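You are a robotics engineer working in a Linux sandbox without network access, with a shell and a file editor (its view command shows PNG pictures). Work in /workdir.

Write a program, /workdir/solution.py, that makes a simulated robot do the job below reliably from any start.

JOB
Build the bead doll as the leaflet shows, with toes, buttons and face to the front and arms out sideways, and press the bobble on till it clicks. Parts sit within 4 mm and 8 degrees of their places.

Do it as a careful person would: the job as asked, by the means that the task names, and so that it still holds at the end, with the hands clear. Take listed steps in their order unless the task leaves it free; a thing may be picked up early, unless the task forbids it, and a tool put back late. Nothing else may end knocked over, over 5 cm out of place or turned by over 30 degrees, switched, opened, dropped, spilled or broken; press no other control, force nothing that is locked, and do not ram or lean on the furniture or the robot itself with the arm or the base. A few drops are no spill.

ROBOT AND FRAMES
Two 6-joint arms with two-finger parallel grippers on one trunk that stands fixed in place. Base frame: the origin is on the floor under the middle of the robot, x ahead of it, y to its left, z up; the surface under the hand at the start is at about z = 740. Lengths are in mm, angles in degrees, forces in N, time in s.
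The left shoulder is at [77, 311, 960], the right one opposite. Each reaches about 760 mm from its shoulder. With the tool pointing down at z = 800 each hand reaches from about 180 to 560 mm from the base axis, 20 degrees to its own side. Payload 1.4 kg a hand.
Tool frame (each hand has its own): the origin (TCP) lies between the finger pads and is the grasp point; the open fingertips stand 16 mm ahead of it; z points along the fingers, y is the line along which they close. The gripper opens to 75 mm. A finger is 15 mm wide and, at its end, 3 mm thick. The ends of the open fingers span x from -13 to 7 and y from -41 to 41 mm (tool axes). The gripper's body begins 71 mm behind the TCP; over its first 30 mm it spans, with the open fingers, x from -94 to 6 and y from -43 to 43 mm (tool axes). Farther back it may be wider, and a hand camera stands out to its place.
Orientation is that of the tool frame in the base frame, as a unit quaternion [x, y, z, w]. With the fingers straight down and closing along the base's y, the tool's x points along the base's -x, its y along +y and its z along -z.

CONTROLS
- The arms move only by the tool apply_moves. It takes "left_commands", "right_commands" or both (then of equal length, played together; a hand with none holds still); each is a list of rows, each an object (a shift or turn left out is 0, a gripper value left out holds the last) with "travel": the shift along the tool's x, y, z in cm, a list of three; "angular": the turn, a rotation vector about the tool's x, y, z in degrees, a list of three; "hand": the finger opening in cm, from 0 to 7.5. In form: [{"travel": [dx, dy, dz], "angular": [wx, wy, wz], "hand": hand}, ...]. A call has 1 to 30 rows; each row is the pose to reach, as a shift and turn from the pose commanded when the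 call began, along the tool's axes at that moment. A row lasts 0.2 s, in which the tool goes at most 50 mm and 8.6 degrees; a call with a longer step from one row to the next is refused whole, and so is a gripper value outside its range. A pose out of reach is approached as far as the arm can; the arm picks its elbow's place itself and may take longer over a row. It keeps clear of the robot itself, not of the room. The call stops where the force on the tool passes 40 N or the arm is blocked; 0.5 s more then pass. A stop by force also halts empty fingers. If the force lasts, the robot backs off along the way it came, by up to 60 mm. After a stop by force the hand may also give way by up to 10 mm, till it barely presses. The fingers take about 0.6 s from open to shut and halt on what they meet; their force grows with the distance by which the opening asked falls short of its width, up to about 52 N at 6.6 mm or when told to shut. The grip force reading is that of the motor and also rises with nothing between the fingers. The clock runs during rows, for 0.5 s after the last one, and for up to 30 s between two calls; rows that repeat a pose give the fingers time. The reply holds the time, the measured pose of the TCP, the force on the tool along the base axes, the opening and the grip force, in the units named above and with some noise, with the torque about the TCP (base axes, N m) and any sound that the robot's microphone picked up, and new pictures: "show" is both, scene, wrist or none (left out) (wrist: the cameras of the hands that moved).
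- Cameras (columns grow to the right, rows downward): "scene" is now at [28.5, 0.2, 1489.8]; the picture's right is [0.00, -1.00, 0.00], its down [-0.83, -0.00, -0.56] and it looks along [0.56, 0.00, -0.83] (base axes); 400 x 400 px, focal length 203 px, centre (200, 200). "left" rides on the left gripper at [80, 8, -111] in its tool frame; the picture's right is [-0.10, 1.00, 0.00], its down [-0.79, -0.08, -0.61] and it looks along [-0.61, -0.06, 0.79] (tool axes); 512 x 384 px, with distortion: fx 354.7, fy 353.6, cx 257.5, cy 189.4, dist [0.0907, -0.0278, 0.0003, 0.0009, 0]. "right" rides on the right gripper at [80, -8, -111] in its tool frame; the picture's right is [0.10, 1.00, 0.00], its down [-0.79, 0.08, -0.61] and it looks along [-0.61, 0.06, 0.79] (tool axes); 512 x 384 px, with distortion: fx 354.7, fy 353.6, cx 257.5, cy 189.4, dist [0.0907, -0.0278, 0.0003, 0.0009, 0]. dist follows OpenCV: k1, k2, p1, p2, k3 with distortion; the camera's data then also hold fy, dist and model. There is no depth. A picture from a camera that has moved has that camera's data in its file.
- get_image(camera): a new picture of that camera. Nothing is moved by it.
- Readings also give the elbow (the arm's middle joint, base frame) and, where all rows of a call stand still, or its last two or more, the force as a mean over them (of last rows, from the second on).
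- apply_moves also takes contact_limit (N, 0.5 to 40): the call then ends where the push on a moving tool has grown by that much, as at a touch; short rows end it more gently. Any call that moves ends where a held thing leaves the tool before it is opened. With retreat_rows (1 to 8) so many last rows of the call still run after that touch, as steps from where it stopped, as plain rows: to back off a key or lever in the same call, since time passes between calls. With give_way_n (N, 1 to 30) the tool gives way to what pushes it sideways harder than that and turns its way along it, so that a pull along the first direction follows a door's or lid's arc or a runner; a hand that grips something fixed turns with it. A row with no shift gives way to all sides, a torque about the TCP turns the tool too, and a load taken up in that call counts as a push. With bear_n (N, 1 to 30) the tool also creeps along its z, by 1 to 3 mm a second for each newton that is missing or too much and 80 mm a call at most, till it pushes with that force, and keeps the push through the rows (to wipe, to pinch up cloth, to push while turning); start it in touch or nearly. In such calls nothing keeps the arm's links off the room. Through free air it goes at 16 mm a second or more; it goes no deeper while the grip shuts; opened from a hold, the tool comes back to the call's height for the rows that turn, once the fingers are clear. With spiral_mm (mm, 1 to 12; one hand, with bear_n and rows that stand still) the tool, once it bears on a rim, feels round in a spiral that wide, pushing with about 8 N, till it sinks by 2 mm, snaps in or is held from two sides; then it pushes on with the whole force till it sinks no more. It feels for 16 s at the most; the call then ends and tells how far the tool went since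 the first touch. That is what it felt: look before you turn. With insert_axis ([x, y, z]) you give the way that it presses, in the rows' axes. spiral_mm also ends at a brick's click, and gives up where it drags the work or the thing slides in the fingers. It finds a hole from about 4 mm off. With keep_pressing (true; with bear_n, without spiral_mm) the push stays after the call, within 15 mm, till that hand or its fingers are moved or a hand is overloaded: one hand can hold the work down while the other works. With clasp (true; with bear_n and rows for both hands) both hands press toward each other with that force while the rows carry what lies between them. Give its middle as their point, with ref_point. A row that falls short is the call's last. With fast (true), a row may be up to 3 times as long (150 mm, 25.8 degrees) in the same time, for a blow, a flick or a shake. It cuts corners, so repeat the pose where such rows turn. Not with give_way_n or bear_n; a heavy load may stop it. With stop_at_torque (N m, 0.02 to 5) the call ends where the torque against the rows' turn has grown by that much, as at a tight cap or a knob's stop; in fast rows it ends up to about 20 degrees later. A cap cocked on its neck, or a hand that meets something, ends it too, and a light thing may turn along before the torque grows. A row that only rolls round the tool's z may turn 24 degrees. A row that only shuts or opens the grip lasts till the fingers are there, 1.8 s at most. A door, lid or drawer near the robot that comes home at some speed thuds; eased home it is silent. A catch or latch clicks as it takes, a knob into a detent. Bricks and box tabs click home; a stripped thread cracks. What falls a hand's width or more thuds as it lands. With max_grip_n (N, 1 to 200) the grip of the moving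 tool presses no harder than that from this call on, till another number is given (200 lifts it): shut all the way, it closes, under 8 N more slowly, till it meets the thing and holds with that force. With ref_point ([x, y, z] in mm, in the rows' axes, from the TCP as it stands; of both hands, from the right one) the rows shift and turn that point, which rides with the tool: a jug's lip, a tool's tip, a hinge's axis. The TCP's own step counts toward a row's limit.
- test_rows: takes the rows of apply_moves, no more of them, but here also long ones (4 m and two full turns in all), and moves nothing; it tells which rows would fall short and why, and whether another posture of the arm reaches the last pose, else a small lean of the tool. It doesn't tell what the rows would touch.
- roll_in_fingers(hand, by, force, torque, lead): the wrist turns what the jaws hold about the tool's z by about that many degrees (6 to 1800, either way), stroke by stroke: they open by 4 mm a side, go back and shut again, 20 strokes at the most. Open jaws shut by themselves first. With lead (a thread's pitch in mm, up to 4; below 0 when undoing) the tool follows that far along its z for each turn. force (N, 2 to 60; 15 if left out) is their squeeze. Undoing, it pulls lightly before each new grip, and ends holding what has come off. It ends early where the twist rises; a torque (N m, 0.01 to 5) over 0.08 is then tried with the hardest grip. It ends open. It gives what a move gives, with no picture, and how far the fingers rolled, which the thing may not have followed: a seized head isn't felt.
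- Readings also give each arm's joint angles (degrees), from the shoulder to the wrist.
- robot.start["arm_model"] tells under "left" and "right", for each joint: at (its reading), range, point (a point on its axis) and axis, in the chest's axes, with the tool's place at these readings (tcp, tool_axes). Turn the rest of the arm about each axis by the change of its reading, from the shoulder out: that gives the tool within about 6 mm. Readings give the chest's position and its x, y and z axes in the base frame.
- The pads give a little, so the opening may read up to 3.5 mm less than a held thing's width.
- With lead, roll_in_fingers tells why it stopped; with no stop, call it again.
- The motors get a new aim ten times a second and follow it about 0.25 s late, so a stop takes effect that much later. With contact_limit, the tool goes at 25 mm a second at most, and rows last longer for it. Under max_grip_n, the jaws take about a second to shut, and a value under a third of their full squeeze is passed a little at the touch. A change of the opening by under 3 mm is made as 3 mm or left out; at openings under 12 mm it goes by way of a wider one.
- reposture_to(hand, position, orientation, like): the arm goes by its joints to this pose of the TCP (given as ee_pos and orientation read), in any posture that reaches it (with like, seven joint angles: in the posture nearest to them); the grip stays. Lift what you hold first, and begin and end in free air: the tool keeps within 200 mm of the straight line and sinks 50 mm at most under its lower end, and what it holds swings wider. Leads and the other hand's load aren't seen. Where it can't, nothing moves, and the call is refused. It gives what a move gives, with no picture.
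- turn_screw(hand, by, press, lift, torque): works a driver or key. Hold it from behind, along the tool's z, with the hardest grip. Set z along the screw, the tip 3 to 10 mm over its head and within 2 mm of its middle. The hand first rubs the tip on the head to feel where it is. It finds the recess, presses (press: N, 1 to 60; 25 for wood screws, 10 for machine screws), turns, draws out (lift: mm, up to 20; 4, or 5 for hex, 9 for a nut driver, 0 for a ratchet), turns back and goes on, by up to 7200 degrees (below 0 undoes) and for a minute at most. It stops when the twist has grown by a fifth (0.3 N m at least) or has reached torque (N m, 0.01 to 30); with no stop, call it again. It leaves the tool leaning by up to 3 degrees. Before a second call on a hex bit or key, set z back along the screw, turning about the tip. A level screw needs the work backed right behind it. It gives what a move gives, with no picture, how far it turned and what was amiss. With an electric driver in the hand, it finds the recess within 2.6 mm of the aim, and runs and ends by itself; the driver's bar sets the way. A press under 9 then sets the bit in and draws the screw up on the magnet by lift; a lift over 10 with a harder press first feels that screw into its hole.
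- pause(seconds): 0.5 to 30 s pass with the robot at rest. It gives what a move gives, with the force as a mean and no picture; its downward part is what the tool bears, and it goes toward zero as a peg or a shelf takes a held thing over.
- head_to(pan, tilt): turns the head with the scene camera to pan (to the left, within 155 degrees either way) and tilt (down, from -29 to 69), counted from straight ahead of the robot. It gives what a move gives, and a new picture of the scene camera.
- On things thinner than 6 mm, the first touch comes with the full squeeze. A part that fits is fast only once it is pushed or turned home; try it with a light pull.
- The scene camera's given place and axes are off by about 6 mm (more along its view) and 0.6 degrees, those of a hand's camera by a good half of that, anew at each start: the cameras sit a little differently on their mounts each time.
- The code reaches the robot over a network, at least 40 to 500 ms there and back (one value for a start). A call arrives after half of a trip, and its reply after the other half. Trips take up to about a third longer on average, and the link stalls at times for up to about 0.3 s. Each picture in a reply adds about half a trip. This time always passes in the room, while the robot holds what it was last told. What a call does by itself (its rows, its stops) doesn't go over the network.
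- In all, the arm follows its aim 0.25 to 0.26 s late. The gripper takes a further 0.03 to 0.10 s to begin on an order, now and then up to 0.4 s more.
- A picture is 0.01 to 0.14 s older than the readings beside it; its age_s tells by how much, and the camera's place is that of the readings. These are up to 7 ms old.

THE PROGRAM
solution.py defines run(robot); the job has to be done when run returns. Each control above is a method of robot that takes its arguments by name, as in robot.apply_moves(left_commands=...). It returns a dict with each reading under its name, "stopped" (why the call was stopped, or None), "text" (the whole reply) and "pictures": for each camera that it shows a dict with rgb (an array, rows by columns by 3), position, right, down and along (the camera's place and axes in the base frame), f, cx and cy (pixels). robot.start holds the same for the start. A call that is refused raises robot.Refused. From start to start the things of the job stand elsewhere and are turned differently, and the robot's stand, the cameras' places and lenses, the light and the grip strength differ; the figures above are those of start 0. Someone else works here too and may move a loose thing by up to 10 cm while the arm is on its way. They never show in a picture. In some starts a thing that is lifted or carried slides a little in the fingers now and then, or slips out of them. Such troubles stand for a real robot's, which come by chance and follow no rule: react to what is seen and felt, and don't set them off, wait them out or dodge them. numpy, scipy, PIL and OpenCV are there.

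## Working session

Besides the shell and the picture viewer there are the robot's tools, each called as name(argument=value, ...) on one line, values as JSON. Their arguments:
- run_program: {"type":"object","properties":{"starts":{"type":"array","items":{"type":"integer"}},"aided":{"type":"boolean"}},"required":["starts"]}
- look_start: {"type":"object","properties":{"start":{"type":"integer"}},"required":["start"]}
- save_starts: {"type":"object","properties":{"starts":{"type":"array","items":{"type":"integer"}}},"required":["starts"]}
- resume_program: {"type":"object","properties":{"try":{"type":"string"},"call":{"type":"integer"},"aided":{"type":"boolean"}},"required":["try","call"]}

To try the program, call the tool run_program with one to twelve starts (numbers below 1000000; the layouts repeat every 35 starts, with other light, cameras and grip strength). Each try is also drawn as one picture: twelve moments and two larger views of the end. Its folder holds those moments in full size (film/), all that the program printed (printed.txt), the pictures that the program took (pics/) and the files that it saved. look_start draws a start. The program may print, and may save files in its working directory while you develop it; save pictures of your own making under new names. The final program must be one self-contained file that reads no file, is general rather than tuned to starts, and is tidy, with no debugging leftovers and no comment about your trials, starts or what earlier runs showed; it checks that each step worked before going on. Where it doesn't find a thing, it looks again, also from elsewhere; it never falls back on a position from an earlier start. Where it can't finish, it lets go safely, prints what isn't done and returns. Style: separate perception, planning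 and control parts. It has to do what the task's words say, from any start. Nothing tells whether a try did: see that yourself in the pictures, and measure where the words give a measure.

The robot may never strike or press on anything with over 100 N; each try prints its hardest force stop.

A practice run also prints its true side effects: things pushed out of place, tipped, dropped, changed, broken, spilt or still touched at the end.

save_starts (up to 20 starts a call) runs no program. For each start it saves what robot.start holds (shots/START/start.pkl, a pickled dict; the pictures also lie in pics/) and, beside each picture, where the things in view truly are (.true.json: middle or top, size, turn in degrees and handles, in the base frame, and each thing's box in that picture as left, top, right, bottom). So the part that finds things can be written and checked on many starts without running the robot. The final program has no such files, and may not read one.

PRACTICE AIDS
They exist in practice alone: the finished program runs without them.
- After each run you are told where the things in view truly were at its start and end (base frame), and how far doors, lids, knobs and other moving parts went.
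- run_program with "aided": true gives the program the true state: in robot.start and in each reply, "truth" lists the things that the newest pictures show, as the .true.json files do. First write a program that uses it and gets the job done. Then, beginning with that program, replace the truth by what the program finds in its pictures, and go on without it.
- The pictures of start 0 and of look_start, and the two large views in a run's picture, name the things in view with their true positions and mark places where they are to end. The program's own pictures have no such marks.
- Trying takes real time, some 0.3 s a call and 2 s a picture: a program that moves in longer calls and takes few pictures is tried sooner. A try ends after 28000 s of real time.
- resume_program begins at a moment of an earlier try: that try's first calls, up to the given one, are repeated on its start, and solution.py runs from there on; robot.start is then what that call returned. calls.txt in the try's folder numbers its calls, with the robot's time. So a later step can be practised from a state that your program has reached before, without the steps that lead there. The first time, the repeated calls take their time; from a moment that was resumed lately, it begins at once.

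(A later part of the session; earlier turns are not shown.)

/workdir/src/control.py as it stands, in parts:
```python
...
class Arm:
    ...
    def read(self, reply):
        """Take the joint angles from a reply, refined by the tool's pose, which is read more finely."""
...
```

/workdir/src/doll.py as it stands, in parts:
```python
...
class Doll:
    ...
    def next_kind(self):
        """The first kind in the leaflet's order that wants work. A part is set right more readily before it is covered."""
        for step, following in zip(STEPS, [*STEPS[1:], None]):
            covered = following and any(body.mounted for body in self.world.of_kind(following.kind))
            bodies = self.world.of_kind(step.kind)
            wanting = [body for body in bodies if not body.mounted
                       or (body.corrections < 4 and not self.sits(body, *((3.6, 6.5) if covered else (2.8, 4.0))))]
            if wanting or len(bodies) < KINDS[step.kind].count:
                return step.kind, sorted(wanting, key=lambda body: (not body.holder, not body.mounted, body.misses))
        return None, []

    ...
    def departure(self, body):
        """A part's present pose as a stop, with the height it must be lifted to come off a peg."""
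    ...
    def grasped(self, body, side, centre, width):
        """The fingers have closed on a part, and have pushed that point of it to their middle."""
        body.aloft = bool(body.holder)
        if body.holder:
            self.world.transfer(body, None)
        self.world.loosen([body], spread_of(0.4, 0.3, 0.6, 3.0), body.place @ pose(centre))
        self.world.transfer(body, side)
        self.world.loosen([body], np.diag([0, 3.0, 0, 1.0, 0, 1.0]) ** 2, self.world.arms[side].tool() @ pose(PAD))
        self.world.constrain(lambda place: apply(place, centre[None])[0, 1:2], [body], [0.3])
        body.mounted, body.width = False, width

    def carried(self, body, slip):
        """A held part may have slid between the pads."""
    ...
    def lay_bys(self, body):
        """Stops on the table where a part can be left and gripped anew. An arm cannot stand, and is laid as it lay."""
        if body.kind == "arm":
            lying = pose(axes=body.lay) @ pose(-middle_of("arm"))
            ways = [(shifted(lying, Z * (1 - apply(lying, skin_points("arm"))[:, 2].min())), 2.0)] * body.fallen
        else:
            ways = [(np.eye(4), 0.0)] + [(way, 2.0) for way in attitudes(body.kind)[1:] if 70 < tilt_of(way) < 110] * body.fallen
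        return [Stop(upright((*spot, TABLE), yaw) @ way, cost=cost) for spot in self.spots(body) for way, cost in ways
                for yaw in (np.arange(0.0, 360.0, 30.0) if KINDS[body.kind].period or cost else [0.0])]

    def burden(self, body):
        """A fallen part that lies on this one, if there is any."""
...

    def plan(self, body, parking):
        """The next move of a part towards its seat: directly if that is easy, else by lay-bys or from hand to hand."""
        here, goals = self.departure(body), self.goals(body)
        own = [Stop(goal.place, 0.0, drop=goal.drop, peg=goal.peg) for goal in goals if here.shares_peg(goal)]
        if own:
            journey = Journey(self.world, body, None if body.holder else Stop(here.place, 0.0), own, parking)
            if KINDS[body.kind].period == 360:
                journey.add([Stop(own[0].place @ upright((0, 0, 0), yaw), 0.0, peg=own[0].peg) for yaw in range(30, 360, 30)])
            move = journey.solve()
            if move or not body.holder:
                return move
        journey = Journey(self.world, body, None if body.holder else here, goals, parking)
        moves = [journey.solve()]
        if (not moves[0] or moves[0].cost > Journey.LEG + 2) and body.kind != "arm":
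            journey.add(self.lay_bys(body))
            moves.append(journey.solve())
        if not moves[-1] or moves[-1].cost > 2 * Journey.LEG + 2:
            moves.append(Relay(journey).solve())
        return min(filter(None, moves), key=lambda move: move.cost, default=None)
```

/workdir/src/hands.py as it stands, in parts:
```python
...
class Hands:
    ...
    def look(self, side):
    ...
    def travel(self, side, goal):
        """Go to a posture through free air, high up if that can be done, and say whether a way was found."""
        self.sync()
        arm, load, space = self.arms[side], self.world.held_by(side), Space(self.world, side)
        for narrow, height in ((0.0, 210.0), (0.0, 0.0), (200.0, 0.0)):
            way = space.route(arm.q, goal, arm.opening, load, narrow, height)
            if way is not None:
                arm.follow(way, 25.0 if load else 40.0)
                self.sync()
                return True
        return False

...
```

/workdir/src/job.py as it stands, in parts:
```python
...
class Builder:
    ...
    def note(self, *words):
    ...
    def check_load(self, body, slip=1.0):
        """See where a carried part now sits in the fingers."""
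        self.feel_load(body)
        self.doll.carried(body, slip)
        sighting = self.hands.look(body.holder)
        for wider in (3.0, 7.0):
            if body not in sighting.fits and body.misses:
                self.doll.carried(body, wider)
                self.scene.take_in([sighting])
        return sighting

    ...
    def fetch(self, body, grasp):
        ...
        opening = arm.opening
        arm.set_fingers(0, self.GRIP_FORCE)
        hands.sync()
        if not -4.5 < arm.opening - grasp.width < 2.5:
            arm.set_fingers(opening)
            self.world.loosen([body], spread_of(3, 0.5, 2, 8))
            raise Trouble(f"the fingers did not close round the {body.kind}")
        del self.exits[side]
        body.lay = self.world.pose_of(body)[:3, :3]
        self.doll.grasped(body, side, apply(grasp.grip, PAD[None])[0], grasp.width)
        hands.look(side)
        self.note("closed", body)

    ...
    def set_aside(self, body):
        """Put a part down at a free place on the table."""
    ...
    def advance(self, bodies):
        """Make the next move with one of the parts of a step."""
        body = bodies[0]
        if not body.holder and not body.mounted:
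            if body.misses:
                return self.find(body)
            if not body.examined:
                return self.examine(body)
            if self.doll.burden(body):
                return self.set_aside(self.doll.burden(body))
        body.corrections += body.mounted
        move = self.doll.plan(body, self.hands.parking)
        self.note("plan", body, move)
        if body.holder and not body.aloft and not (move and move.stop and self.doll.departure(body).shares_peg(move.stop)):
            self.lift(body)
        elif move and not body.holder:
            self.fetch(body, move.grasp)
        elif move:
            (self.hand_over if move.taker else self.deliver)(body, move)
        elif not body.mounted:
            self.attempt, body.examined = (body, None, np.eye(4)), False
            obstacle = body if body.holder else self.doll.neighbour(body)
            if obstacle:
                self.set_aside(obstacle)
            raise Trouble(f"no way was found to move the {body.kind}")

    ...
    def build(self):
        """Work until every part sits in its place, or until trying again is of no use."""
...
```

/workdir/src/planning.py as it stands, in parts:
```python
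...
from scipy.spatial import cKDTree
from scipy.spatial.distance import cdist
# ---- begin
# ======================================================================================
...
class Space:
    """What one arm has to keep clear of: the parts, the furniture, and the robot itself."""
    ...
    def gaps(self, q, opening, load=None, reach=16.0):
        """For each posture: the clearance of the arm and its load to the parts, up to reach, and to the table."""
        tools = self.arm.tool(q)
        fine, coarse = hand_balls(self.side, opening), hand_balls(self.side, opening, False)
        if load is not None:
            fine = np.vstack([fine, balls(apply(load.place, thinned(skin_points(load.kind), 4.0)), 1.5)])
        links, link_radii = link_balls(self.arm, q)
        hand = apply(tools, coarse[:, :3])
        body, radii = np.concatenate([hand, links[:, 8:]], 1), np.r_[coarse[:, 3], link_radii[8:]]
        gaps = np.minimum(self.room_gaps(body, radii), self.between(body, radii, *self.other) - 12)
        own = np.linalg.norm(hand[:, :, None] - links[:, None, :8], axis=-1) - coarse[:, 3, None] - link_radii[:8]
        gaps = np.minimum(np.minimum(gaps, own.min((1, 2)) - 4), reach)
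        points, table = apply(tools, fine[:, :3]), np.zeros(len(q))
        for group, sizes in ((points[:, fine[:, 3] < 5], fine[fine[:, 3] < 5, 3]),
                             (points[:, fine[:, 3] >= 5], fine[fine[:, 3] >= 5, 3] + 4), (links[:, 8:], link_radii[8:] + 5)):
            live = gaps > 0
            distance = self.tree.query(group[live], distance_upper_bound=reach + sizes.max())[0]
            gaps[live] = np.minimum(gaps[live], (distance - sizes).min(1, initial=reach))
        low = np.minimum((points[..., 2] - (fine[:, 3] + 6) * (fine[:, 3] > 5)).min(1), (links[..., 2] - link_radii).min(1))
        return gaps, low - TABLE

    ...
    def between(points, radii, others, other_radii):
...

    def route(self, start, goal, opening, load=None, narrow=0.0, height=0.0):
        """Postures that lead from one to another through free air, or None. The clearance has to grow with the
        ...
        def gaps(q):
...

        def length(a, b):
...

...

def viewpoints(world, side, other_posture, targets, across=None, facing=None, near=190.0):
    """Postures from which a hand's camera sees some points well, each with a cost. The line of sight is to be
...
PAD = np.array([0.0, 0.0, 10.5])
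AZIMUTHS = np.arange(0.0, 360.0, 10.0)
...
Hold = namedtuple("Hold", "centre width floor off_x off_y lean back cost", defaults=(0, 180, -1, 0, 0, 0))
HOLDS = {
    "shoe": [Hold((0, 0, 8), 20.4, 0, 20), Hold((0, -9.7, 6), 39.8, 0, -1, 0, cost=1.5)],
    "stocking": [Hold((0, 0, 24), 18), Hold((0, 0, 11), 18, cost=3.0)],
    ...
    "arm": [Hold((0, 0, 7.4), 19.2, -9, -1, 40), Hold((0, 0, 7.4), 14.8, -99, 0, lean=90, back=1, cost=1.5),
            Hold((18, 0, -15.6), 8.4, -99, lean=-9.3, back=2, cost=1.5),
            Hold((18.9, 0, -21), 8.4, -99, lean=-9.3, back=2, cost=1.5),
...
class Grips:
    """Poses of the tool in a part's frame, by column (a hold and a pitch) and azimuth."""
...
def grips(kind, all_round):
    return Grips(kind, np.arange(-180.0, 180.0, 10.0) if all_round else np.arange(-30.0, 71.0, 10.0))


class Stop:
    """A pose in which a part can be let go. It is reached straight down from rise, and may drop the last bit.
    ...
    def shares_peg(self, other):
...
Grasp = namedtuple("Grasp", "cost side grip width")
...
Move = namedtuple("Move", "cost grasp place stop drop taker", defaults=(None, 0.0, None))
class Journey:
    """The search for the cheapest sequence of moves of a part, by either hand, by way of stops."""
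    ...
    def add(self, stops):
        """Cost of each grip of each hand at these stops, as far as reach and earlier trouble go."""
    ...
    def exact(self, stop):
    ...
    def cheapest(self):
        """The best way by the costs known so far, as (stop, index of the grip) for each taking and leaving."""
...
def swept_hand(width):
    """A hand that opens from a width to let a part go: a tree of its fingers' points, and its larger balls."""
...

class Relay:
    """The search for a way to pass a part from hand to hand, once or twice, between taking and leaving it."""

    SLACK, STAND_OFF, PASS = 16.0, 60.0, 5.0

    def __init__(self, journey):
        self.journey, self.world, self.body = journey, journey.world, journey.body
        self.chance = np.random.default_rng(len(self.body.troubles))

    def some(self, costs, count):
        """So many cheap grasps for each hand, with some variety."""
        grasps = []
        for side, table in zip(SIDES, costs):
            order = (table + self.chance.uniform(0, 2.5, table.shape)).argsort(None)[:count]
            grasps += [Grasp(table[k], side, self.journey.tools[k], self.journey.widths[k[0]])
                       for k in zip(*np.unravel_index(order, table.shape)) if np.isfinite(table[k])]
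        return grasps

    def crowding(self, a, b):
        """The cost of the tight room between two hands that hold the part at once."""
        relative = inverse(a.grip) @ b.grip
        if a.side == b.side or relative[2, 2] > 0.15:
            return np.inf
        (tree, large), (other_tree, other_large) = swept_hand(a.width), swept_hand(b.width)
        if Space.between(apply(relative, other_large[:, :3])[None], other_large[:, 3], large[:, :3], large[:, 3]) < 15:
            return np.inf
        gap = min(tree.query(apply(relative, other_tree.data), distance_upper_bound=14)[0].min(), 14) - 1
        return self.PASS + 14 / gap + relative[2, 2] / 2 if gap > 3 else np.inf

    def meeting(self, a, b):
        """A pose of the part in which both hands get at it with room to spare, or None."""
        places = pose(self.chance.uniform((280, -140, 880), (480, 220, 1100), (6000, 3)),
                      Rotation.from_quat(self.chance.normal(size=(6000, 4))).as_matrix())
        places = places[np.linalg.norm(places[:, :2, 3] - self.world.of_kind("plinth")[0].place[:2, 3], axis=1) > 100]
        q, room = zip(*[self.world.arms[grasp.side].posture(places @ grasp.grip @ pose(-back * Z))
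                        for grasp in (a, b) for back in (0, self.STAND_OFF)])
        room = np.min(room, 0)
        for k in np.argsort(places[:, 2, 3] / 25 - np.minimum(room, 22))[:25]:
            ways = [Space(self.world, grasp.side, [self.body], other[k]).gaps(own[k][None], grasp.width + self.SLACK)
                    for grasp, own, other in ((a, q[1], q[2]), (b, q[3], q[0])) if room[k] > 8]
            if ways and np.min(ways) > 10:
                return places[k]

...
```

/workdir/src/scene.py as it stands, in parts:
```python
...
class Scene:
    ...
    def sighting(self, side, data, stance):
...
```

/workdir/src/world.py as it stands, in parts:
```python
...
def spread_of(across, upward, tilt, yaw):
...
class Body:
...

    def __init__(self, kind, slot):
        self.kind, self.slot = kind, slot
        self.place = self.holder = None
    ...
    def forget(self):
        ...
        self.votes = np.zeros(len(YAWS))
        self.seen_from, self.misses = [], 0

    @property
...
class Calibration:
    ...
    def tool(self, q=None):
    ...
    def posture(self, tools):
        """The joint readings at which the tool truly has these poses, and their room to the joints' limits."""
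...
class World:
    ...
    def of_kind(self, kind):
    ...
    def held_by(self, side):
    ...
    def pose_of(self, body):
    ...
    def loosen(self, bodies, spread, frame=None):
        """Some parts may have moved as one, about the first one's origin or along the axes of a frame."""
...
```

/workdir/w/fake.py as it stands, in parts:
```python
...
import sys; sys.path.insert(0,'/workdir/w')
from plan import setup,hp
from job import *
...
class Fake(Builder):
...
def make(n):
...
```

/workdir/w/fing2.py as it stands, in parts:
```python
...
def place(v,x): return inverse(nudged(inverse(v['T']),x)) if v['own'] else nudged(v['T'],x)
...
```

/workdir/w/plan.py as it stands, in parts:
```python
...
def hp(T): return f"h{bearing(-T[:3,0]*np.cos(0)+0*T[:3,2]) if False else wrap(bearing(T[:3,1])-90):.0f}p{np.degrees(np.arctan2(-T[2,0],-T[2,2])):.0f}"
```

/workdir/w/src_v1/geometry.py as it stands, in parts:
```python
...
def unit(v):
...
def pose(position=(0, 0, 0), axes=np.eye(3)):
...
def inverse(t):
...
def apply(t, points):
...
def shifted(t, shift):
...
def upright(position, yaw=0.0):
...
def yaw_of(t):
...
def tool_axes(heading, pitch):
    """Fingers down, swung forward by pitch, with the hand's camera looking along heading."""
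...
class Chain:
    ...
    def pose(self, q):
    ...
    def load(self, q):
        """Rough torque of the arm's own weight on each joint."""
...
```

```bash
cd /workdir; python - <<'E'
p='src/planning.py'; s=open(p).read()
s=s.replace('''            Hold((18, 0, -15.6), 8.4,''','''            Hold((0, 0, 7.4), 17.2, -99, 30, lean=90, back=1, cost=6.0),
            Hold((18, 0, -15.6), 8.4,''')
a=s.index("class Relay:")
s=s[:a]+'''class Relay:
    """The search for a way to pass a part from hand to hand, as often as needed, between taking and leaving it."""

    SLACK, STAND_OFF, PASS = 16.0, 60.0, 5.0

    def __init__(self, journey):
        self.journey, self.world, self.body = journey, journey.world, journey.body
        self.chance = np.random.default_rng(len(self.body.troubles))

    def some(self, costs, count):
        """So many cheap grasps for each hand, with some variety."""
        grasps = []
        for side, table in zip(SIDES, costs):
            order = (table + self.chance.uniform(0, 2.5, table.shape)).argsort(None)[:count]
            grasps += [Grasp(table[k], side, self.journey.tools[k], self.journey.widths[k[0]])
                       for k in zip(*np.unravel_index(order, table.shape)) if np.isfinite(table[k])]
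        return grasps

    def crowding(self, a, b):
        """The cost of the tight room between two hands that hold the part at once."""
        relative = inverse(a.grip) @ b.grip
        (tree, large), (other_tree, other_large) = swept_hand(a.width), swept_hand(b.width)
        if Space.between(apply(relative, other_large[:, :3])[None], other_large[:, 3], large[:, :3], large[:, 3]) < 15:
            return np.inf
        gap = min(tree.query(apply(relative, other_tree.data), distance_upper_bound=14)[0].min(), 14) - 1
        return self.PASS + 14 / gap + relative[2, 2] / 2 if gap > 3 else np.inf

    def meeting(self, a, b):
        """A pose of the part in which both hands get at it with room to spare, or None."""
        places = pose(self.chance.uniform((280, -140, 880), (480, 220, 1100), (6000, 3)),
                      Rotation.from_quat(self.chance.normal(size=(6000, 4))).as_matrix())
        places = places[np.linalg.norm(places[:, :2, 3] - self.world.of_kind("plinth")[0].place[:2, 3], axis=1) > 100]
        q, room = zip(*[self.world.arms[grasp.side].posture(places @ grasp.grip @ pose(-back * Z))
                        for grasp in (a, b) for back in (0, self.STAND_OFF)])
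        room = np.min(room, 0)
        for k in np.argsort(places[:, 2, 3] / 25 - np.minimum(room, 22))[:25]:
            ways = [Space(self.world, grasp.side, [self.body], other[k]).gaps(own[k][None], grasp.width + self.SLACK)
                    for grasp, own, other in ((a, q[1], q[2]), (b, q[3], q[0])) if room[k] > 8]
            if ways and np.min(ways) > 10:
                return places[k]

    def grasps(self):
        """Grasps to take the part with, to pass it on with, and to leave it with."""
        journey, body = self.journey, self.body
        known = slice(None, -1 if body.holder else None)
        if body.holder:
            takes = [Grasp(0.0, body.holder, inverse(body.place), body.width)]
        else:
            takes = self.some(journey.exact(journey.start), 30)
        ends = np.min([journey.exact(goal)[:, known] for goal in journey.goals], 0)
        leaves = self.some(ends.min(-1, keepdims=True) + 0 * AZIMUTHS if journey.round else ends, 60)
        middles = []
        for width in np.unique(journey.widths[known]):
            costs = np.where(journey.widths[known, None] == width, journey.grip_costs[known] / 2, np.inf)
            middles += self.some([costs] * 2, 45)
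        return takes, middles, leaves

    def solve(self):
        """The first move of the cheapest chain of grasps in which the hands can meet, or None."""
        takes, middles, leaves = self.grasps()
        if not takes or not leaves:
            return None
        nodes, places = [*takes, *middles, *leaves], {}
        sides, axes = np.array([node.side for node in nodes]), np.array([node.grip[:3, 2] for node in nodes])
        own, first_leave = np.array([node.cost for node in nodes]), len(takes) + len(middles)
        links = np.zeros((len(nodes) + 1,) * 2)
        links[-1, :len(takes)] = own[:len(takes)] + 1e-3
        for a, b in np.argwhere(((sides[:, None] != sides) & (axes @ axes.T < 0.15))[:first_leave, len(takes):]) + [0, len(takes)]:
            links[a, b] = self.crowding(nodes[a], nodes[b]) + own[b]
        for _ in range(25):
            totals, before = dijkstra(links, indices=len(nodes), return_predecessors=True)
            chain = [first_leave + totals[first_leave:-1].argmin()]
            if not np.isfinite(totals[chain[0]]):
                return None
            while chain[0] >= len(takes):
                chain.insert(0, before[chain[0]])
            for link in zip(chain, chain[1:]):
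                places[link] = places[link] if link in places else self.meeting(nodes[link[0]], nodes[link[1]])
                if places[link] is None:
                    links[link] = np.inf
                    break
            else:
                return Move(totals[chain[-1]], nodes[chain[0]], places[chain[0], chain[1]], taker=nodes[chain[1]])
'''
s=s.replace("from scipy.spatial.distance import cdist","from scipy.spatial.distance import cdist\nfrom scipy.sparse.csgraph import dijkstra")
open(p,'w').write(s)
E
export OMP_NUM_THREADS=1 OPENBLAS_NUM_THREADS=1; time python w/armdbg.py 9 20 31 7 8
```

```text
layout 9 plinth [467.7  15.6] -52 rest [588.5  75.9] 124
 arm [573.9  98.3 791.6] 125 1 [-0. -0.  1.] start [[43, 0, 0, 12, 14, 0], [1, 0, 0, 0, 1, 0]] [(1.6, 9.1), (None, 15.8)]
 arm [557.6 -51.6 749.1] -128 95 [-0.3  0.9 -0.1] start [[0, 0, 0, 0, 0, 0], [0, 3, 5, 0, 0, 1]] [(None, 9.9), (None, 13.4)]
layout 20 plinth [457.4  33.4] -72 rest [573.  144.2] 116
 arm [562.6 169.2 790.9] 116 1 [-0. -0.  1.] start [[48, 0, 0, 16, 17, 0], [0, 0, 0, 0, 0, 0]] [(1.8, 14.0), (None, 19.4)]
 arm [599.7  -3.4 749.8] 43 98 [-0.4  0.9 -0.1] start [[0, 0, 0, 0, 0, 0], [0, 0, 1, 0, 0, 0]] [(None, 11.8), (None, 15.3)]
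layout 31 plinth [456.9  74.9] -56 rest [497.  190.9] 145
 arm [475.7 205.4 791.7] 144 1 [-0.  0.  1.] start [[68, 0, 0, 16, 18, 0], [0, 0, 0, 0, 1, 0]] [(1.6, 9.8), (None, 9.4)]
 arm [554.1 -24.5 749.5] -59 93 [-0.1  1.  -0. ] start [[0, 0, 0, 0, 0, 1], [0, 0, 2, 6, 6, 10]] [(None, 12.5), (None, 15.6)]
layout 7 plinth [466.3 127.5] -56 rest [579.3 191.8] 120
 arm [491.3  -7.  749.1] -31 83 [0.7 0.7 0.1] start [[1, 0, 0, 19, 19, 4], [1, 0, 10, 24, 24, 3]] [(None, 14.1), (None, 14.6)]
 arm [566.9 215.3 791.3] 119 1 [-0. -0.  1.] start [[49, 0, 0, 16, 17, 0], [0, 0, 0, 0, 0, 0]] [(1.7, 13.8), (None, None)]
layout 8 plinth [510.  54.] -44 rest [625.  106.8] -46
 arm [643.1  88.1 791.4] -46 0 [0. 0. 1.] start [[20, 0, 0, 0, 0, 0], [0, 0, 0, 0, 0, 0]] [(None, 8.7), (None, 9.1)]
 arm [608.9 123.9 791.4] 134 0 [0. 0. 1.] start [[34, 0, 0, 14, 16, 0], [0, 0, 0, 0, 0, 0]] [(1.7, 13.8), (None, 21.3)]
real	5m38.045s
user	5m37.314s
sys	0m0.112s
```

```bash
cd /workdir; python - <<'E'
p='src/planning.py'; s=open(p).read()
a=s.index("    def solve(self):\n        \"\"\"The first move of the cheapest chain")
s=s[:a]+'''    def cheapest(self, nodes, takes, leaves, links):
        """The cheapest chain of grasps by their numbers, and its cost. Links are costed only when it matters."""
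        sides, axes = np.array([node.side for node in nodes]), np.array([node.grip[:3, 2] for node in nodes])
        ahead = np.full(len(nodes), self.PASS + min(nodes[k].cost for k in leaves))
        ahead[leaves], settled = 0, set()
        queue = sorted((nodes[k].cost + ahead[k], True, (k,)) for k in takes)
        while queue:
            total, costed, chain = heapq.heappop(queue)
            last, link = chain[-1], chain[-2:]
            if last in settled or not np.isfinite(total):
                continue
            if not costed:
                if link not in links:
                    links[link] = self.crowding(*(nodes[k] for k in link))
                heapq.heappush(queue, (total + links[link], True, chain))
            elif last in leaves:
                return total, chain
            else:
                settled.add(last)
                for k in np.flatnonzero((sides != sides[last]) & (axes @ axes[last] < 0.15)):
                    if k not in takes:
                        heapq.heappush(queue, (total - ahead[last] + self.PASS + nodes[k].cost + ahead[k], False, (*chain, k)))
        return np.inf, ()

    def solve(self):
        """The first move of the cheapest chain of grasps in which the hands can meet, or None."""
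        takes, middles, leaves = self.grasps()
        nodes, links, places = [*takes, *middles, *leaves], {}, {}
        for _ in range(25 if takes and leaves else 0):
            total, chain = self.cheapest(nodes, range(len(takes)), range(len(nodes) - len(leaves), len(nodes)), links)
            if not chain:
                return None
            for link in zip(chain, chain[1:]):
                if link not in places:
                    places[link] = self.meeting(*(nodes[k] for k in link))
                if places[link] is None:
                    links[link] = np.inf
                    break
            else:
                return Move(total, nodes[chain[0]], places[chain[:2]], taker=nodes[chain[1]])
'''
s=s.replace("return self.PASS + 14 / gap + relative[2, 2] / 2 if gap > 3 else np.inf","return 14 / gap + relative[2, 2] / 2 - 0.5 if gap > 3 else np.inf")
s=s.replace("SLACK, STAND_OFF, PASS = 16.0, 60.0, 5.0","SLACK, STAND_OFF, PASS = 16.0, 60.0, 5.5")
s=s.replace("from scipy.sparse.csgraph import dijkstra","import heapq")
open(p,'w').write(s)

p='src/doll.py'; s=open(p).read()
a=s.index("    def plan(self, body, parking):")
s=s[:a]+'''    def allot(self, bodies, parking):
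        """Give each of two parts the seat that makes their moves cheapest; the harder one is to go first."""
        moves = [[self.best_move(body, [goal], parking) for goal in self.goals(body)] for body in bodies]
        costs = np.array([[move.cost if move else 100.0 for move in row] for row in moves])
        crossed = int(costs[0, 1] + costs[1, 0] < costs[0, 0] + costs[1, 1])
        for number, body in enumerate(bodies):
            body.seat = number ^ crossed
            body.urgency = costs[number, body.seat] % 100

    def best_move(self, body, goals, parking):
        """The first move to one of some goals: directly if that is easy, else by lay-bys or from hand to hand."""
        journey = Journey(self.world, body, None if body.holder else self.departure(body), goals, parking)
        moves = [journey.solve()]
        if (not moves[0] or moves[0].cost > Journey.LEG + 2) and body.kind != "arm":
            journey.add(self.lay_bys(body))
            moves.append(journey.solve())
        if not moves[-1] or moves[-1].cost > 2 * Journey.LEG + 2:
            moves.append(Relay(journey).solve())
        return min(filter(None, moves), key=lambda move: move.cost, default=None)

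    def plan(self, body, parking):
        """The next move of a part towards its seat. One that is on its peg already is turned or lowered there."""
        here, goals = self.departure(body), self.goals(body)
        own = [Stop(goal.place, 0.0, drop=goal.drop, peg=goal.peg) for goal in goals if here.shares_peg(goal)]
        if own:
            journey = Journey(self.world, body, None if body.holder else Stop(here.place, 0.0), own, parking)
            if KINDS[body.kind].period == 360:
                journey.add([Stop(own[0].place @ upright((0, 0, 0), yaw), 0.0, peg=own[0].peg) for yaw in range(30, 360, 30)])
            move = journey.solve()
            if move or not body.holder:
                return move
        allotted = body.seat is not None and len(goals) == 2 and self.best_move(body, [goals[body.seat]], parking)
        return allotted or self.best_move(body, goals, parking)
'''
s=s.replace("key=lambda body: (not body.holder, not body.mounted, body.misses))","key=lambda body: (not body.holder, not body.mounted, body.misses, -body.urgency))")
open(p,'w').write(s)
p='src/world.py'; s=open(p).read()
s=s.replace("        self.seen_from, self.misses = [], 0\n","        self.seen_from, self.misses, self.seat, self.urgency = [], 0, None, 0.0\n")
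s=s.replace("""    def __init__(self, kind, slot):
        self.kind, self.slot = kind, slot""","""    seat, urgency = None, 0.0  # DEV

    def __init__(self, kind, slot):
        self.kind, self.slot = kind, slot""")
open(p,'w').write(s)
p='src/job.py'; s=open(p).read()
s=s.replace("""                return self.set_aside(self.doll.burden(body))
""","""                return self.set_aside(self.doll.burden(body))
            if body.kind == "arm" and body.seat is None and len(bodies) == 2 and not (bodies[1].mounted or bodies[1].misses):
                return self.doll.allot(bodies, self.hands.parking)
""")
open(p,'w').write(s)
E
export OMP_NUM_THREADS=1 OPENBLAS_NUM_THREADS=1; (timeout 570 python w/fake.py 1 7 8 9 33 > w/f1.txt 2>&1 &  timeout 570 python w/fake.py 20 23 31 25 28 > w/f2.txt 2>&1; wait); cut -c1-400 w/f1.txt w/f2.txt
```

```text
Traceback (most recent call last):
  File "/workdir/w/fake.py", line 51, in <module>
    B.build(); B.finish()
    ~~~~~~~^^
  File "/workdir/src/job.py", line 373, in build
    self.advance(bodies)
    ~~~~~~~~~~~~^^^^^^^^
  File "/workdir/src/job.py", line 325, in advance
    self.fetch(body, move.grasp)
    ~~~~~~~~~~^^^^^^^^^^^^^^^^^^
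  File "/workdir/w/fake.py", line 33, in fetch
    def fetch(s,body,grasp): Fake.width=grasp.width; return oldf(s,body,grasp)
                                                            ~~~~^^^^^^^^^^^^^^
  File "/workdir/src/job.py", line 132, in fetch
    recheck(12, 14, False)
    ~~~~~~~^^^^^^^^^^^^^^^
  File "/workdir/src/job.py", line 115, in recheck
    sighting = hands.look(side)
  File "/workdir/w/dev.py", line 56, in look
    S=old(s,side,*a,**k); b=B.focus
                            ^^^^^^^
AttributeError: 'NoneType' object has no attribute 'focus'
Traceback (most recent call last):
  File "/workdir/w/fake.py", line 51, in <module>
    B.build(); B.finish()
    ~~~~~~~^^
  File "/workdir/src/job.py", line 373, in build
    self.advance(bodies)
    ~~~~~~~~~~~~^^^^^^^^
  File "/workdir/src/job.py", line 325, in advance
    self.fetch(body, move.grasp)
    ~~~~~~~~~~^^^^^^^^^^^^^^^^^^
  File "/workdir/w/fake.py", line 33, in fetch
    def fetch(s,body,grasp): Fake.width=grasp.width; return oldf(s,body,grasp)
                                                            ~~~~^^^^^^^^^^^^^^
  File "/workdir/src/job.py", line 132, in fetch
    recheck(12, 14, False)
    ~~~~~~~^^^^^^^^^^^^^^^
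  File "/workdir/src/job.py", line 115, in recheck
    sighting = hands.look(side)
  File "/workdir/w/dev.py", line 56, in look
    S=old(s,side,*a,**k); b=B.focus
                            ^^^^^^^
AttributeError: 'NoneType' object has no attribute 'focus'
```

```bash
cd /workdir; sed -i 's/^from plan import setup,hp/import dev\nfrom plan import setup,hp/' w/fake.py; export OMP_NUM_THREADS=1 OPENBLAS_NUM_THREADS=1; (timeout 570 python w/fake.py 1 7 8 9 33 > w/f1.txt 2>&1 &  timeout 570 python w/fake.py 20 23 31 25 28 > w/f2.txt 2>&1; wait); tail -n 12 w/f1.txt w/f2.txt | cut -c1-400
```

```text
==> w/f1.txt <==
Giving up: there is no way to put the arm aside.
1 t28 looks 65 skir:Ll arm:NONE !there is no way to put the arm aside arm:NONE !there is no way to put the arm aside arm:NONE !there is no way to put the arm aside ['flounce', 'sash', 'bodice', 'arm', 'ruff', 'head', 'wig', 'hat', 'bobble']
Giving up: there is no way to put the arm aside.
7 t22 looks 64 skir:Ll arm:NONE !there is no way to put the arm aside arm:NONE !there is no way to put the arm aside arm:NONE !there is no way to put the arm aside ['flounce', 'sash', 'bodice', 'arm', 'ruff', 'head', 'wig', 'hat', 'bobble']
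8 t50 looks 234 shoe:R* skir:Ll arm:L=Rl(8) arm:Rl arm:L bobb:R* []
9 t42 looks 208 skir:Ll arm:R=Ll(12) arm:Ll arm:L []
Giving up: there is no way to put the arm aside.
While tidying up: there is no way to put the arm aside.
33 t34 looks 67 skir:Ll noview arm:NONE !there is no way to put the arm aside arm:NONE !there is no way to put the arm aside arm:NONE !there is no way to put the arm aside arm:NONE ['flounce', 'sash', 'bodice', 'arm', 'ruff', 'head', 'wig', 'hat', 'bobble']

==> w/f2.txt <==
20 t76 looks 207 skir:Ll arm:R=Ll(11) arm:Ll arm:L []
23 t49 looks 197 noview noview skir:Ll arm:Rl arm:L []
Giving up: there is no free way for the left arm.
While tidying up: there is no way to put the arm aside.
31 t84 looks 113 skir:Ll arm:R=Ll(12) arm:Ll !there is no free way for the left arm arm:Ll !there is no free way for the left arm arm:Ll !there is no free way for the left arm arm:NONE ['arm', 'ruff', 'head', 'wig', 'hat', 'bobble']
Giving up: no way was found to move the shoe.
25 t4 looks 8 shoe:NONE !no way was found to move the shoe shoe:NONE !no way was found to move the shoe shoe:NONE !no way was found to move the shoe ['shoe', 'stocking', 'skirt', 'flounce', 'sash', 'bodice', 'arm', 'ruff', 'head', 'wig', 'hat', 'bobble']
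The shoe cannot be found.
28 t6 looks 13  ['shoe', 'stocking', 'skirt', 'flounce', 'sash', 'bodice', 'arm', 'ruff', 'head', 'wig', 'hat', 'bobble']
```

```bash
cd /workdir; python - <<'E'
p='src/doll.py'; s=open(p).read()
s=s.replace("lying = pose(axes=body.lay) @","lying = pose(axes=body.lay if body.holder else body.place[:3, :3]) @")
open(p,'w').write(s)
p='src/job.py'; s=open(p).read()
s=s.replace("""        body.lay = self.world.pose_of(body)[:3, :3]
""","""        body.lay = body.lay if body.holder else body.place[:3, :3]
""")
open(p,'w').write(s)
E
cat > w/d1.py <<'E'
from armdbg import *
B=make(25); W=B.world; D=B.doll
print([(b.kind,b.place[:2,3].round().tolist(),round(yaw_of(b.place))) for b in W.bodies])
for b in W.of_kind('shoe'):
    J=Journey(W,b,D.departure(b),D.goals(b),B.hands.parking); print(np.isfinite(J.costs[J.start]).sum((1,2)),np.isfinite(J.exact(J.start)).sum((1,2)),[np.isfinite(J.exact(g)).sum((1,2)) for g in J.goals])
B=make(31); W=B.world; Fake.log=[]
old=H.Hands.go_to
def go(s,side,tool):
    try: old(s,side,tool)
    except Trouble:
        sp=Space(W,side); q=s.posture(side,tool); ld=W.held_by(side)
        print(side,s.arms[side].q,q,hp(tool),tool[:3,3],sp.gaps(np.array([s.arms[side].q,q]),s.arms[side].opening,ld,25.),sp.gaps(np.array([s.arms[side].q,q]),s.arms[side].opening,None,25.)); pickle.dump((W,side,s.arms[side].q,q),open('/workdir/w/route.pkl','wb')); raise SystemExit
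H.Hands.go_to=go
B.build()
E
export OMP_NUM_THREADS=1 OPENBLAS_NUM_THREADS=1; (timeout 570 python w/fake.py 1 7 33 > w/f1.txt 2>&1 &  cd w; timeout 570 python d1.py > f2.txt 2>&1; wait); cd /workdir; tail -n 12 w/f1.txt w/f2.txt | cut -c1-700
```

```text
==> w/f1.txt <==
1 t56 looks 217 skir:Ll arm:R* arm:Ll=R(9) arm:R arm:L []
7 t50 looks 227 skir:Ll arm:Rl* arm:L=Rl(20) arm:Rl=L(13) arm:L=Rl(8) arm:Rl arm:Ll []
Giving up: there is no free way for the left arm.
33 t92 looks 118 skir:Ll noview arm:L* arm:Ll !there is no free way for the left arm arm:Ll !there is no free way for the left arm arm:Ll !there is no free way for the left arm arm:Ll* ['arm', 'ruff', 'head', 'wig', 'hat', 'bobble']

==> w/f2.txt <==
[('plinth', [536.0, 96.0], -60), ('shoe', [711.0, 280.0], 34), ('stocking', [367.0, 80.0], 128), ('shoe', [426.0, -60.0], -38), ('skirt', [635.0, 194.0], -117), ('flounce', [461.0, 201.0], 23), ('sash', [426.0, 140.0], 140), ('bodice', [511.0, -149.0], 144), ('arm', [690.0, 26.0], -104), ('arm', [703.0, 75.0], 75), ('ruff', [454.0, 309.0], -67), ('head', [452.0, -1.0], -97), ('wig', [562.0, 245.0], 34), ('hat', [567.0, -65.0], 67), ('bobble', [325.0, -122.0], -119), ('rest', [696.0, 51.0], -104)]
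[9 0] [0 0] [array([6, 1]), array([7, 1])]
[63 58] [44 41] [array([6, 1]), array([7, 1])]
left [  6.7  43.2 122.   26.1  13.4  64.8] [ 54.5  63.8  56.1  69.8 160.7 -66.6] h-136p-68 [474.9  29.1 910.7] (array([25. ,  9.1]), array([33.1, 62.5])) (array([25. ,  9.1]), array([33.1, 62.5]))
```

```bash
cd /workdir; cat > w/d1.py <<'E'
from armdbg import *
B=make(25); W=B.world; D=B.doll
b=W.of_kind('shoe')[0]; sp=Space(W,'left',[b],B.hands.parking['right'])
for p in range(25,60,5):
    row=[]
    for h in range(-60,61,10):
        T=pose(b.place[:3,3]+8*Z,tool_axes(h,p))@pose(-PAD); T=shifted(T,Z*max(0,TABLE+1.8-apply(T,np.array([(x,0,15.7) for x in (-6,5.8)]))[:,2].min()))
        q,room=sp.arm.posture(np.array([T,shifted(T,Z*43)])); g,t=sp.gaps(q[:1],25,reach=10.)
        row.append(f"{room.min():3.0f}/{g[0]:3.0f}/{t[0]:2.0f}" if room.min()>0 else '    -     ')
    print(p,' '.join(row))
print(W.arms['left'].chain.low,W.arms['left'].chain.high)
for b in W.of_kind('arm'):
    J=Journey(W,b,D.departure(b),[],B.hands.parking); print(np.isfinite(J.costs[J.start]).sum((1,2)),np.isfinite(J.exact(J.start)).sum((1,2)))
E
cd w; python d1.py; grep -n "def room" -A12 ../src/geometry.py; grep -n "def solve" -A42 ../src/geometry.py
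```

```text
25     -          -          -          -          -          -          -          -          -          -          -          -          -     
30     -          -          -          -          -          -          -          -          -          -          -          -          -     
35     -          -          -          -          -          -          -          -          -          -          -          -          -     
40     -          -          -          -        0/ 10/ 2   8/ 10/ 2  10/ 10/ 2   7/ -5/ 2     -          -          -          -          -     
45     -          -          -       12/ 10/ 2  21/ 10/ 2  26/ 10/ 2  27/  2/ 2  25/-17/ 2  19/-19/ 2   6/ -6/ 2     -          -          -     
50     -          -       12/-16/-1  26/  5/-1  33/ 10/-1  37/ 10/-1  38/ -3/-1  36/-24/-1  31/-21/-1  22/ -9/-1   3/-25/-1     -          -     
55     -          -       24/-24/-15  35/ -3/-15  41/ 10/-15  45/ 10/-15  46/ -5/-15  44/-21/-15  40/-25/-15  32/-10/-15  18/-25/-15     -          -     
[-148.  -88.    2.  -88.    2. -118.] [173. 118. 175.  88. 178. 118.]
[33 77] [0 4]
[45  7] [0 0]
169:    def room(self, q):
170-        """By how many degrees the joints keep off their limits."""
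171-        return np.minimum(q - self.low, self.high - q).min(-1)
144:    def solve(self, tool):
145-        """Joint angles for tool poses, and by how many degrees the elbow is from being stretched out."""
146-        yaw_axis, pitch_axis, swing_axis, roll_axis = self.axes[[0, 1, 4, 5]]
147-        motion = tool @ inverse(self.tool)
148-        wrist = motion[..., :3, :3] @ self.wrist + motion[..., :3, 3]
149-        yaw = signed_angle(self.wrist - self.base, wrist - self.base, yaw_axis)
150-        back = turn(yaw_axis, -yaw)
151-        rest = back @ motion[..., :3, :3]
152-        pointing = rest @ roll_axis
153-        sense = np.sign(np.cross(swing_axis, roll_axis) @ pitch_axis)
154-        swing = sense * np.degrees(np.arcsin(np.clip(pointing @ pitch_axis, -1, 1)) - np.arcsin(roll_axis @ pitch_axis))
155-        pitch = signed_angle(roll_axis, pointing, pitch_axis)
156-        before_roll = turn(pitch_axis, pitch) @ turn(swing_axis, swing)
157-        roll = signed_angle(swing_axis, (np.swapaxes(before_roll, -1, -2) @ rest) @ swing_axis, roll_axis)
158-        reach = ((back @ (wrist - self.base)[..., None])[..., 0] + self.base - self.points[1]
159-                 - turn(pitch_axis, pitch) @ (self.wrist - self.points[3]))
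160-        upper, fore = self.points[2] - self.points[1], self.points[3] - self.points[2]
161-        cosine = ((reach ** 2).sum(-1) - upper @ upper - fore @ fore) / (2 * np.linalg.norm(upper) * np.linalg.norm(fore))
162-        bend = np.degrees(np.arccos(np.clip(cosine, -1, 1)))
163-        elbow = bend - signed_angle(upper, fore, pitch_axis)
164-        shoulder = signed_angle(upper + turn(pitch_axis, elbow) @ fore, reach, pitch_axis)
165-        q = self.home + np.stack([yaw, shoulder, elbow, pitch - shoulder - elbow, swing, roll], -1)
166-        middle = (self.low + self.high) / 2
167-        return middle + wrap(q - middle), np.where(np.abs(cosine) < 1, bend - 12, -90.0)
168-
169-    def room(self, q):
170-        """By how many degrees the joints keep off their limits."""
171-        return np.minimum(q - self.low, self.high - q).min(-1)
```

```bash
cd /workdir; python - <<'E'
p='src/planning.py'; s=open(p).read()
a=s.index("    def route(self, start, goal"); b=s.index("def viewpoints(")
s=s[:a]+'''

class Route:
    """The search for a way from one posture to another through free air. The clearance has to grow with the
    distance from both ends, once that is more than narrow. Away from the ends the way keeps to a height."""

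    def __init__(self, space, ends, opening, load, narrow, height):
        self.space, self.arm, self.ends, self.opening, self.load = space, space.arm, np.array(ends), opening, load
        self.narrow, self.height, self.chance = narrow, height, np.random.default_rng(0)
        self.end_gaps, self.tools = self.gaps(self.ends), self.arm.tool(self.ends)

    @staticmethod
    def length(a, b):
        return np.linalg.norm((a - b) * [7, 8, 6, 4, 3, 1.5], axis=-1)

    def gaps(self, q):
        return np.minimum(*self.space.gaps(q, self.opening, self.load, 25.0))

    def high(self, q):
        at, tips = self.arm.tool(q)[:, :3, 3], self.tools[:, :3, 3]
        ramps = tips[:, 2] - 12 + 0.7 * np.maximum(cdist(at[:, :2], tips[:, :2]) - 25, 0)
        return at[:, 2] > np.minimum(ramps.min(1), TABLE + self.height)

    def needed(self, q):
        beyond = np.maximum(self.length(q[:, None], self.ends) - self.narrow, 0)
        return np.minimum(20, (self.end_gaps - 2 + 0.05 * beyond).min(1))

    def free(self, a, b):
        way = np.linspace(b, a, int(self.length(a, b) / 14) + 2)
        return self.high(way).all() and all((self.gaps(way[k::4]) >= self.needed(way[k::4])).all()
                                            for k in range(min(4, len(way))))

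    def over(self):
        """A way by one or two postures above the ends, or None."""
        backs = unit(np.cross(Z, self.tools[:, :3, 1]))
        nodes, room = self.arm.posture(np.vstack([shifted(self.tools, Z * up + backs * back) for back in (0, 60)
                                                  for up in (0, 45, 90, 135, 180) if up or back]))
        nodes, known = np.vstack([self.ends, nodes[(room > 2) & self.high(nodes) & (self.gaps(nodes) > 20)]]), {}
        lengths = self.length(nodes[:, None], nodes)
        totals = lengths[0, 2:, None] + 0.8 * lengths[2:, 2:] + lengths[1, 2:]
        for a, b in np.array(np.unravel_index(totals.ravel().argsort(), totals.shape)).T + 2:
            edges = [(0, a), (1, b), (a, b)][:2 + (a != b)]
            if all(known.get(edge, True) for edge in edges):
                for edge in edges:
                    known[edge] = edge in known or self.free(*nodes[list(edge)])
                    if not known[edge]:
                        break
                else:
                    return [nodes[a], nodes[b], self.ends[1]][int(a == b):]

    def grown(self, rounds):
        """A way by two random trees that grow towards each other, or None."""
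        def nearest(tree, q):
            return tree[self.length(np.array([branch[-1] for branch in tree]), q).argmin()]

        trees = [[[end]] for end in self.ends]
        for count in range(rounds):
            own, other = trees[count % 2], trees[1 - count % 2]
            target = (own[0][0] + self.chance.uniform(-0.2, 1.0) * (other[0][0] - own[0][0])
                      + self.chance.uniform(0.3, 1.8) * (self.chance.normal(size=6) * [12, 12, 14, 20, 20, 20] - 12 * Y.take([0, 1, 1, 0, 0, 0])))
            target = np.clip(target, self.arm.chain.low + 3, self.arm.chain.high - 3)
            branch = nearest(own, target)
            step = branch[-1] + (target - branch[-1]) * min(1, self.chance.uniform(40, 260) / self.length(target, branch[-1]))
            if self.free(branch[-1], step):
                own.append([*branch, step])
                meeting = nearest(other, step)
                if self.free(step, meeting[-1]):
                    return self.shortened((own[-1] + meeting[::-1])[::1 - count % 2 * 2])

    def shortened(self, way):
        if len(way) < 3:
            return way[1:]
        skip = next((k for k in range(len(way) - 1, 1, -1) if self.free(way[0], way[k])), 1)
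        return [way[skip], *self.shortened(way[skip:])]

    def solve(self, rounds):
        return [self.ends[1]] if self.free(*self.ends) else self.over() or self.grown(rounds)


'''+s[b:]
s=s.replace("    \n\nclass Route","\n\nclass Route").replace("min((1, 2))\n\n\n\nclass Route","min((1, 2))\n\n\nclass Route")
s=s.replace('''            target = (own[0][0] + self.chance.uniform(-0.2, 1.0) * (other[0][0] - own[0][0])
                      + self.chance.uniform(0.3, 1.8) * (self.chance.normal(size=6) * [12, 12, 14, 20, 20, 20] - 12 * Y.take([0, 1, 1, 0, 0, 0])))
''','''            aside = self.chance.uniform(0.3, 1.8) * self.chance.normal([0, -12, -12, 0, 0, 0], [12, 12, 14, 20, 20, 20])
            target = own[0][0] + self.chance.uniform(-0.2, 1.0) * (other[0][0] - own[0][0]) + aside
''')
s=s.replace("return Grips(kind, np.arange(-180.0, 180.0, 10.0) if all_round else np.arange(-30.0, 71.0, 10.0))","return Grips(kind, np.r_[np.arange(-180.0, 180.0, 10.0) if all_round else np.arange(-30.0, 71.0, 10.0), 45, 55])")
s=s.replace('''"shoe": [Hold((0, 0, 8), 20.4, 0, 20), Hold((0, -9.7, 6), 39.8, 0, -1, 0, cost=1.5)],''','''"shoe": [Hold((0, 0, 8), 20.4, 0, 20), Hold((0, -9.7, 6), 39.8, 0, -1, 0, cost=1.5),
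             Hold((0, 0, 8), 21.0, 0, 40, cost=8.0)],''')
open(p,'w').write(s)
p='src/hands.py'; s=open(p).read()
s=s.replace('''        for narrow, height in ((0.0, 210.0), (0.0, 0.0), (200.0, 0.0)):
            way = space.route(arm.q, goal, arm.opening, load, narrow, height)''','''        for narrow, height, rounds in ((0.0, 210.0, 150), (0.0, 0.0, 400), (200.0, 0.0, 1200)):
            way = Route(space, [arm.q, goal], arm.opening, load, narrow, height).solve(rounds)''')
open(p,'w').write(s)
p='src/job.py'; s=open(p).read()
s=s.replace('''        for wider in (3.0, 7.0):
            if body not in sighting.fits and body.misses:
                self.doll.carried(body, wider)
''','''        for wider in (1.0, 2.5):
            if body not in sighting.fits and body.misses:
                self.world.loosen([body], spread_of(2.5, 2.5, 6, 6) * wider ** 2, self.hands.tool(body.holder) @ pose(PAD))
''')
s=s.replace('''        hands.look(side)
        self.note("closed", body)''','''        self.check_load(body, 0.3)
        self.note("closed", body)''')
open(p,'w').write(s)
p='src/doll.py'; s=open(p).read()
s=s.replace('''        self.world.loosen([body], spread_of(0.4, 0.3, 0.6, 3.0), body.place @ pose(centre))
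''','''        spread = spread_of(1.0, 0.5, 4.0, 8.0) if body.fallen and not body.aloft else spread_of(0.4, 0.3, 0.6, 3.5)
        self.world.loosen([body], spread, pose(apply(body.place, centre[None])[0]))
''')
open(p,'w').write(s)
E
cat > w/d2.py <<'E'
from armdbg import *
W,side,a,b=pickle.load(open('/workdir/w/route.pkl','rb')); sp=Space(W,side)
for nh in ((0.0, 210.0, 150), (0.0, 0.0, 400), (200.0, 0.0, 1200)):
    t=time.time(); w=Route(sp,[a,b],7,W.held_by(side),*nh[:2]).solve(nh[2]); print(w and np.array(w),round(time.time()-t))
E
export OMP_NUM_THREADS=1 OPENBLAS_NUM_THREADS=1; cd w; python d2.py;  python armdbg.py 25; python d1.py | tail -2;  python -c "
from armdbg import *
B=make(25); W=B.world; D=B.doll
b=W.of_kind('shoe')[0]; m=D.plan(b,B.hands.parking); print(m and (m.cost,hp(b.place@m.grasp.grip),m.stop.peg))"
```

```text
[[  17.2    8.4  100.4   26.7   31.5   82.4]
 [  63.9   51.9   29.8   54.3  166.6 -106.3]
 [  54.5   63.8   56.1   69.8  160.7  -66.6]] 1
[[ 10.1  28.6 110.2  32.8  59.3  29.7]
 [ 41.7  48.   38.2  83.3 173.9 -63.7]
 [ 54.5  63.8  56.1  69.8 160.7 -66.6]] 4
[[ 17.2   8.4 100.4  26.7  31.5  82.4]
 [ 14.4  33.   63.2  37.   80.6  17.8]
 [ 34.9  45.8  42.2  63.3 116.8 -52.9]
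 [ 54.5  63.8  56.1  69.8 160.7 -66.6]] 3
layout 25 plinth [536.  96.] -60 rest [696.3  51.5] -104
 arm [690.1  26.2 791.4] -104 0 [0. 0. 1.] start [[0, 0, 0, 0, 0, 0], [2, 0, 0, 1, 1, 0]] [(None, 20.3), (4.9, 15.8)]
 arm [702.8  74.8 791.4] 75 0 [0. 0. 1.] start [[0, 0, 0, 0, 1, 0], [0, 0, 0, 0, 0, 0]] [(8.8, 25.0), (None, 31.2)]
[33 77] [0 4]
[45  7] [0 0]
(np.float64(19.03870920088366), 'h-26p45', None)
```

```bash
cd /workdir; cat > solution.py <<'E'
import sys; sys.path.insert(0,'/workdir/w'); import dev
def run(robot): dev.run(robot, {})
E
export OMP_NUM_THREADS=1 OPENBLAS_NUM_THREADS=1; (timeout 570 python w/fake.py 31 33 > w/f1.txt 2>&1 &  timeout 570 python w/fake.py 3 2 > w/f2.txt 2>&1; wait); tail -n 12 w/f1.txt w/f2.txt | cut -c1-400; head -8 w/dev.py | grep -c THREADS
```

```text
==> w/f1.txt <==
31 t59 looks 215 skir:Ll arm:R=Ll(12) arm:Ll arm:L wig:L* []
33 t80 looks 207 skir:Ll arm:L* arm:Ll arm:L []

==> w/f2.txt <==
3 t96 looks 251 skir:Ll bodi:R* arm:R=Ll(8) arm:Ll arm:R=Ll(8) arm:Ll noview head:R* wig:L* []
2 t45 looks 207 skir:Ll arm:L=Rl(8) arm:Rl arm:L []
0
```

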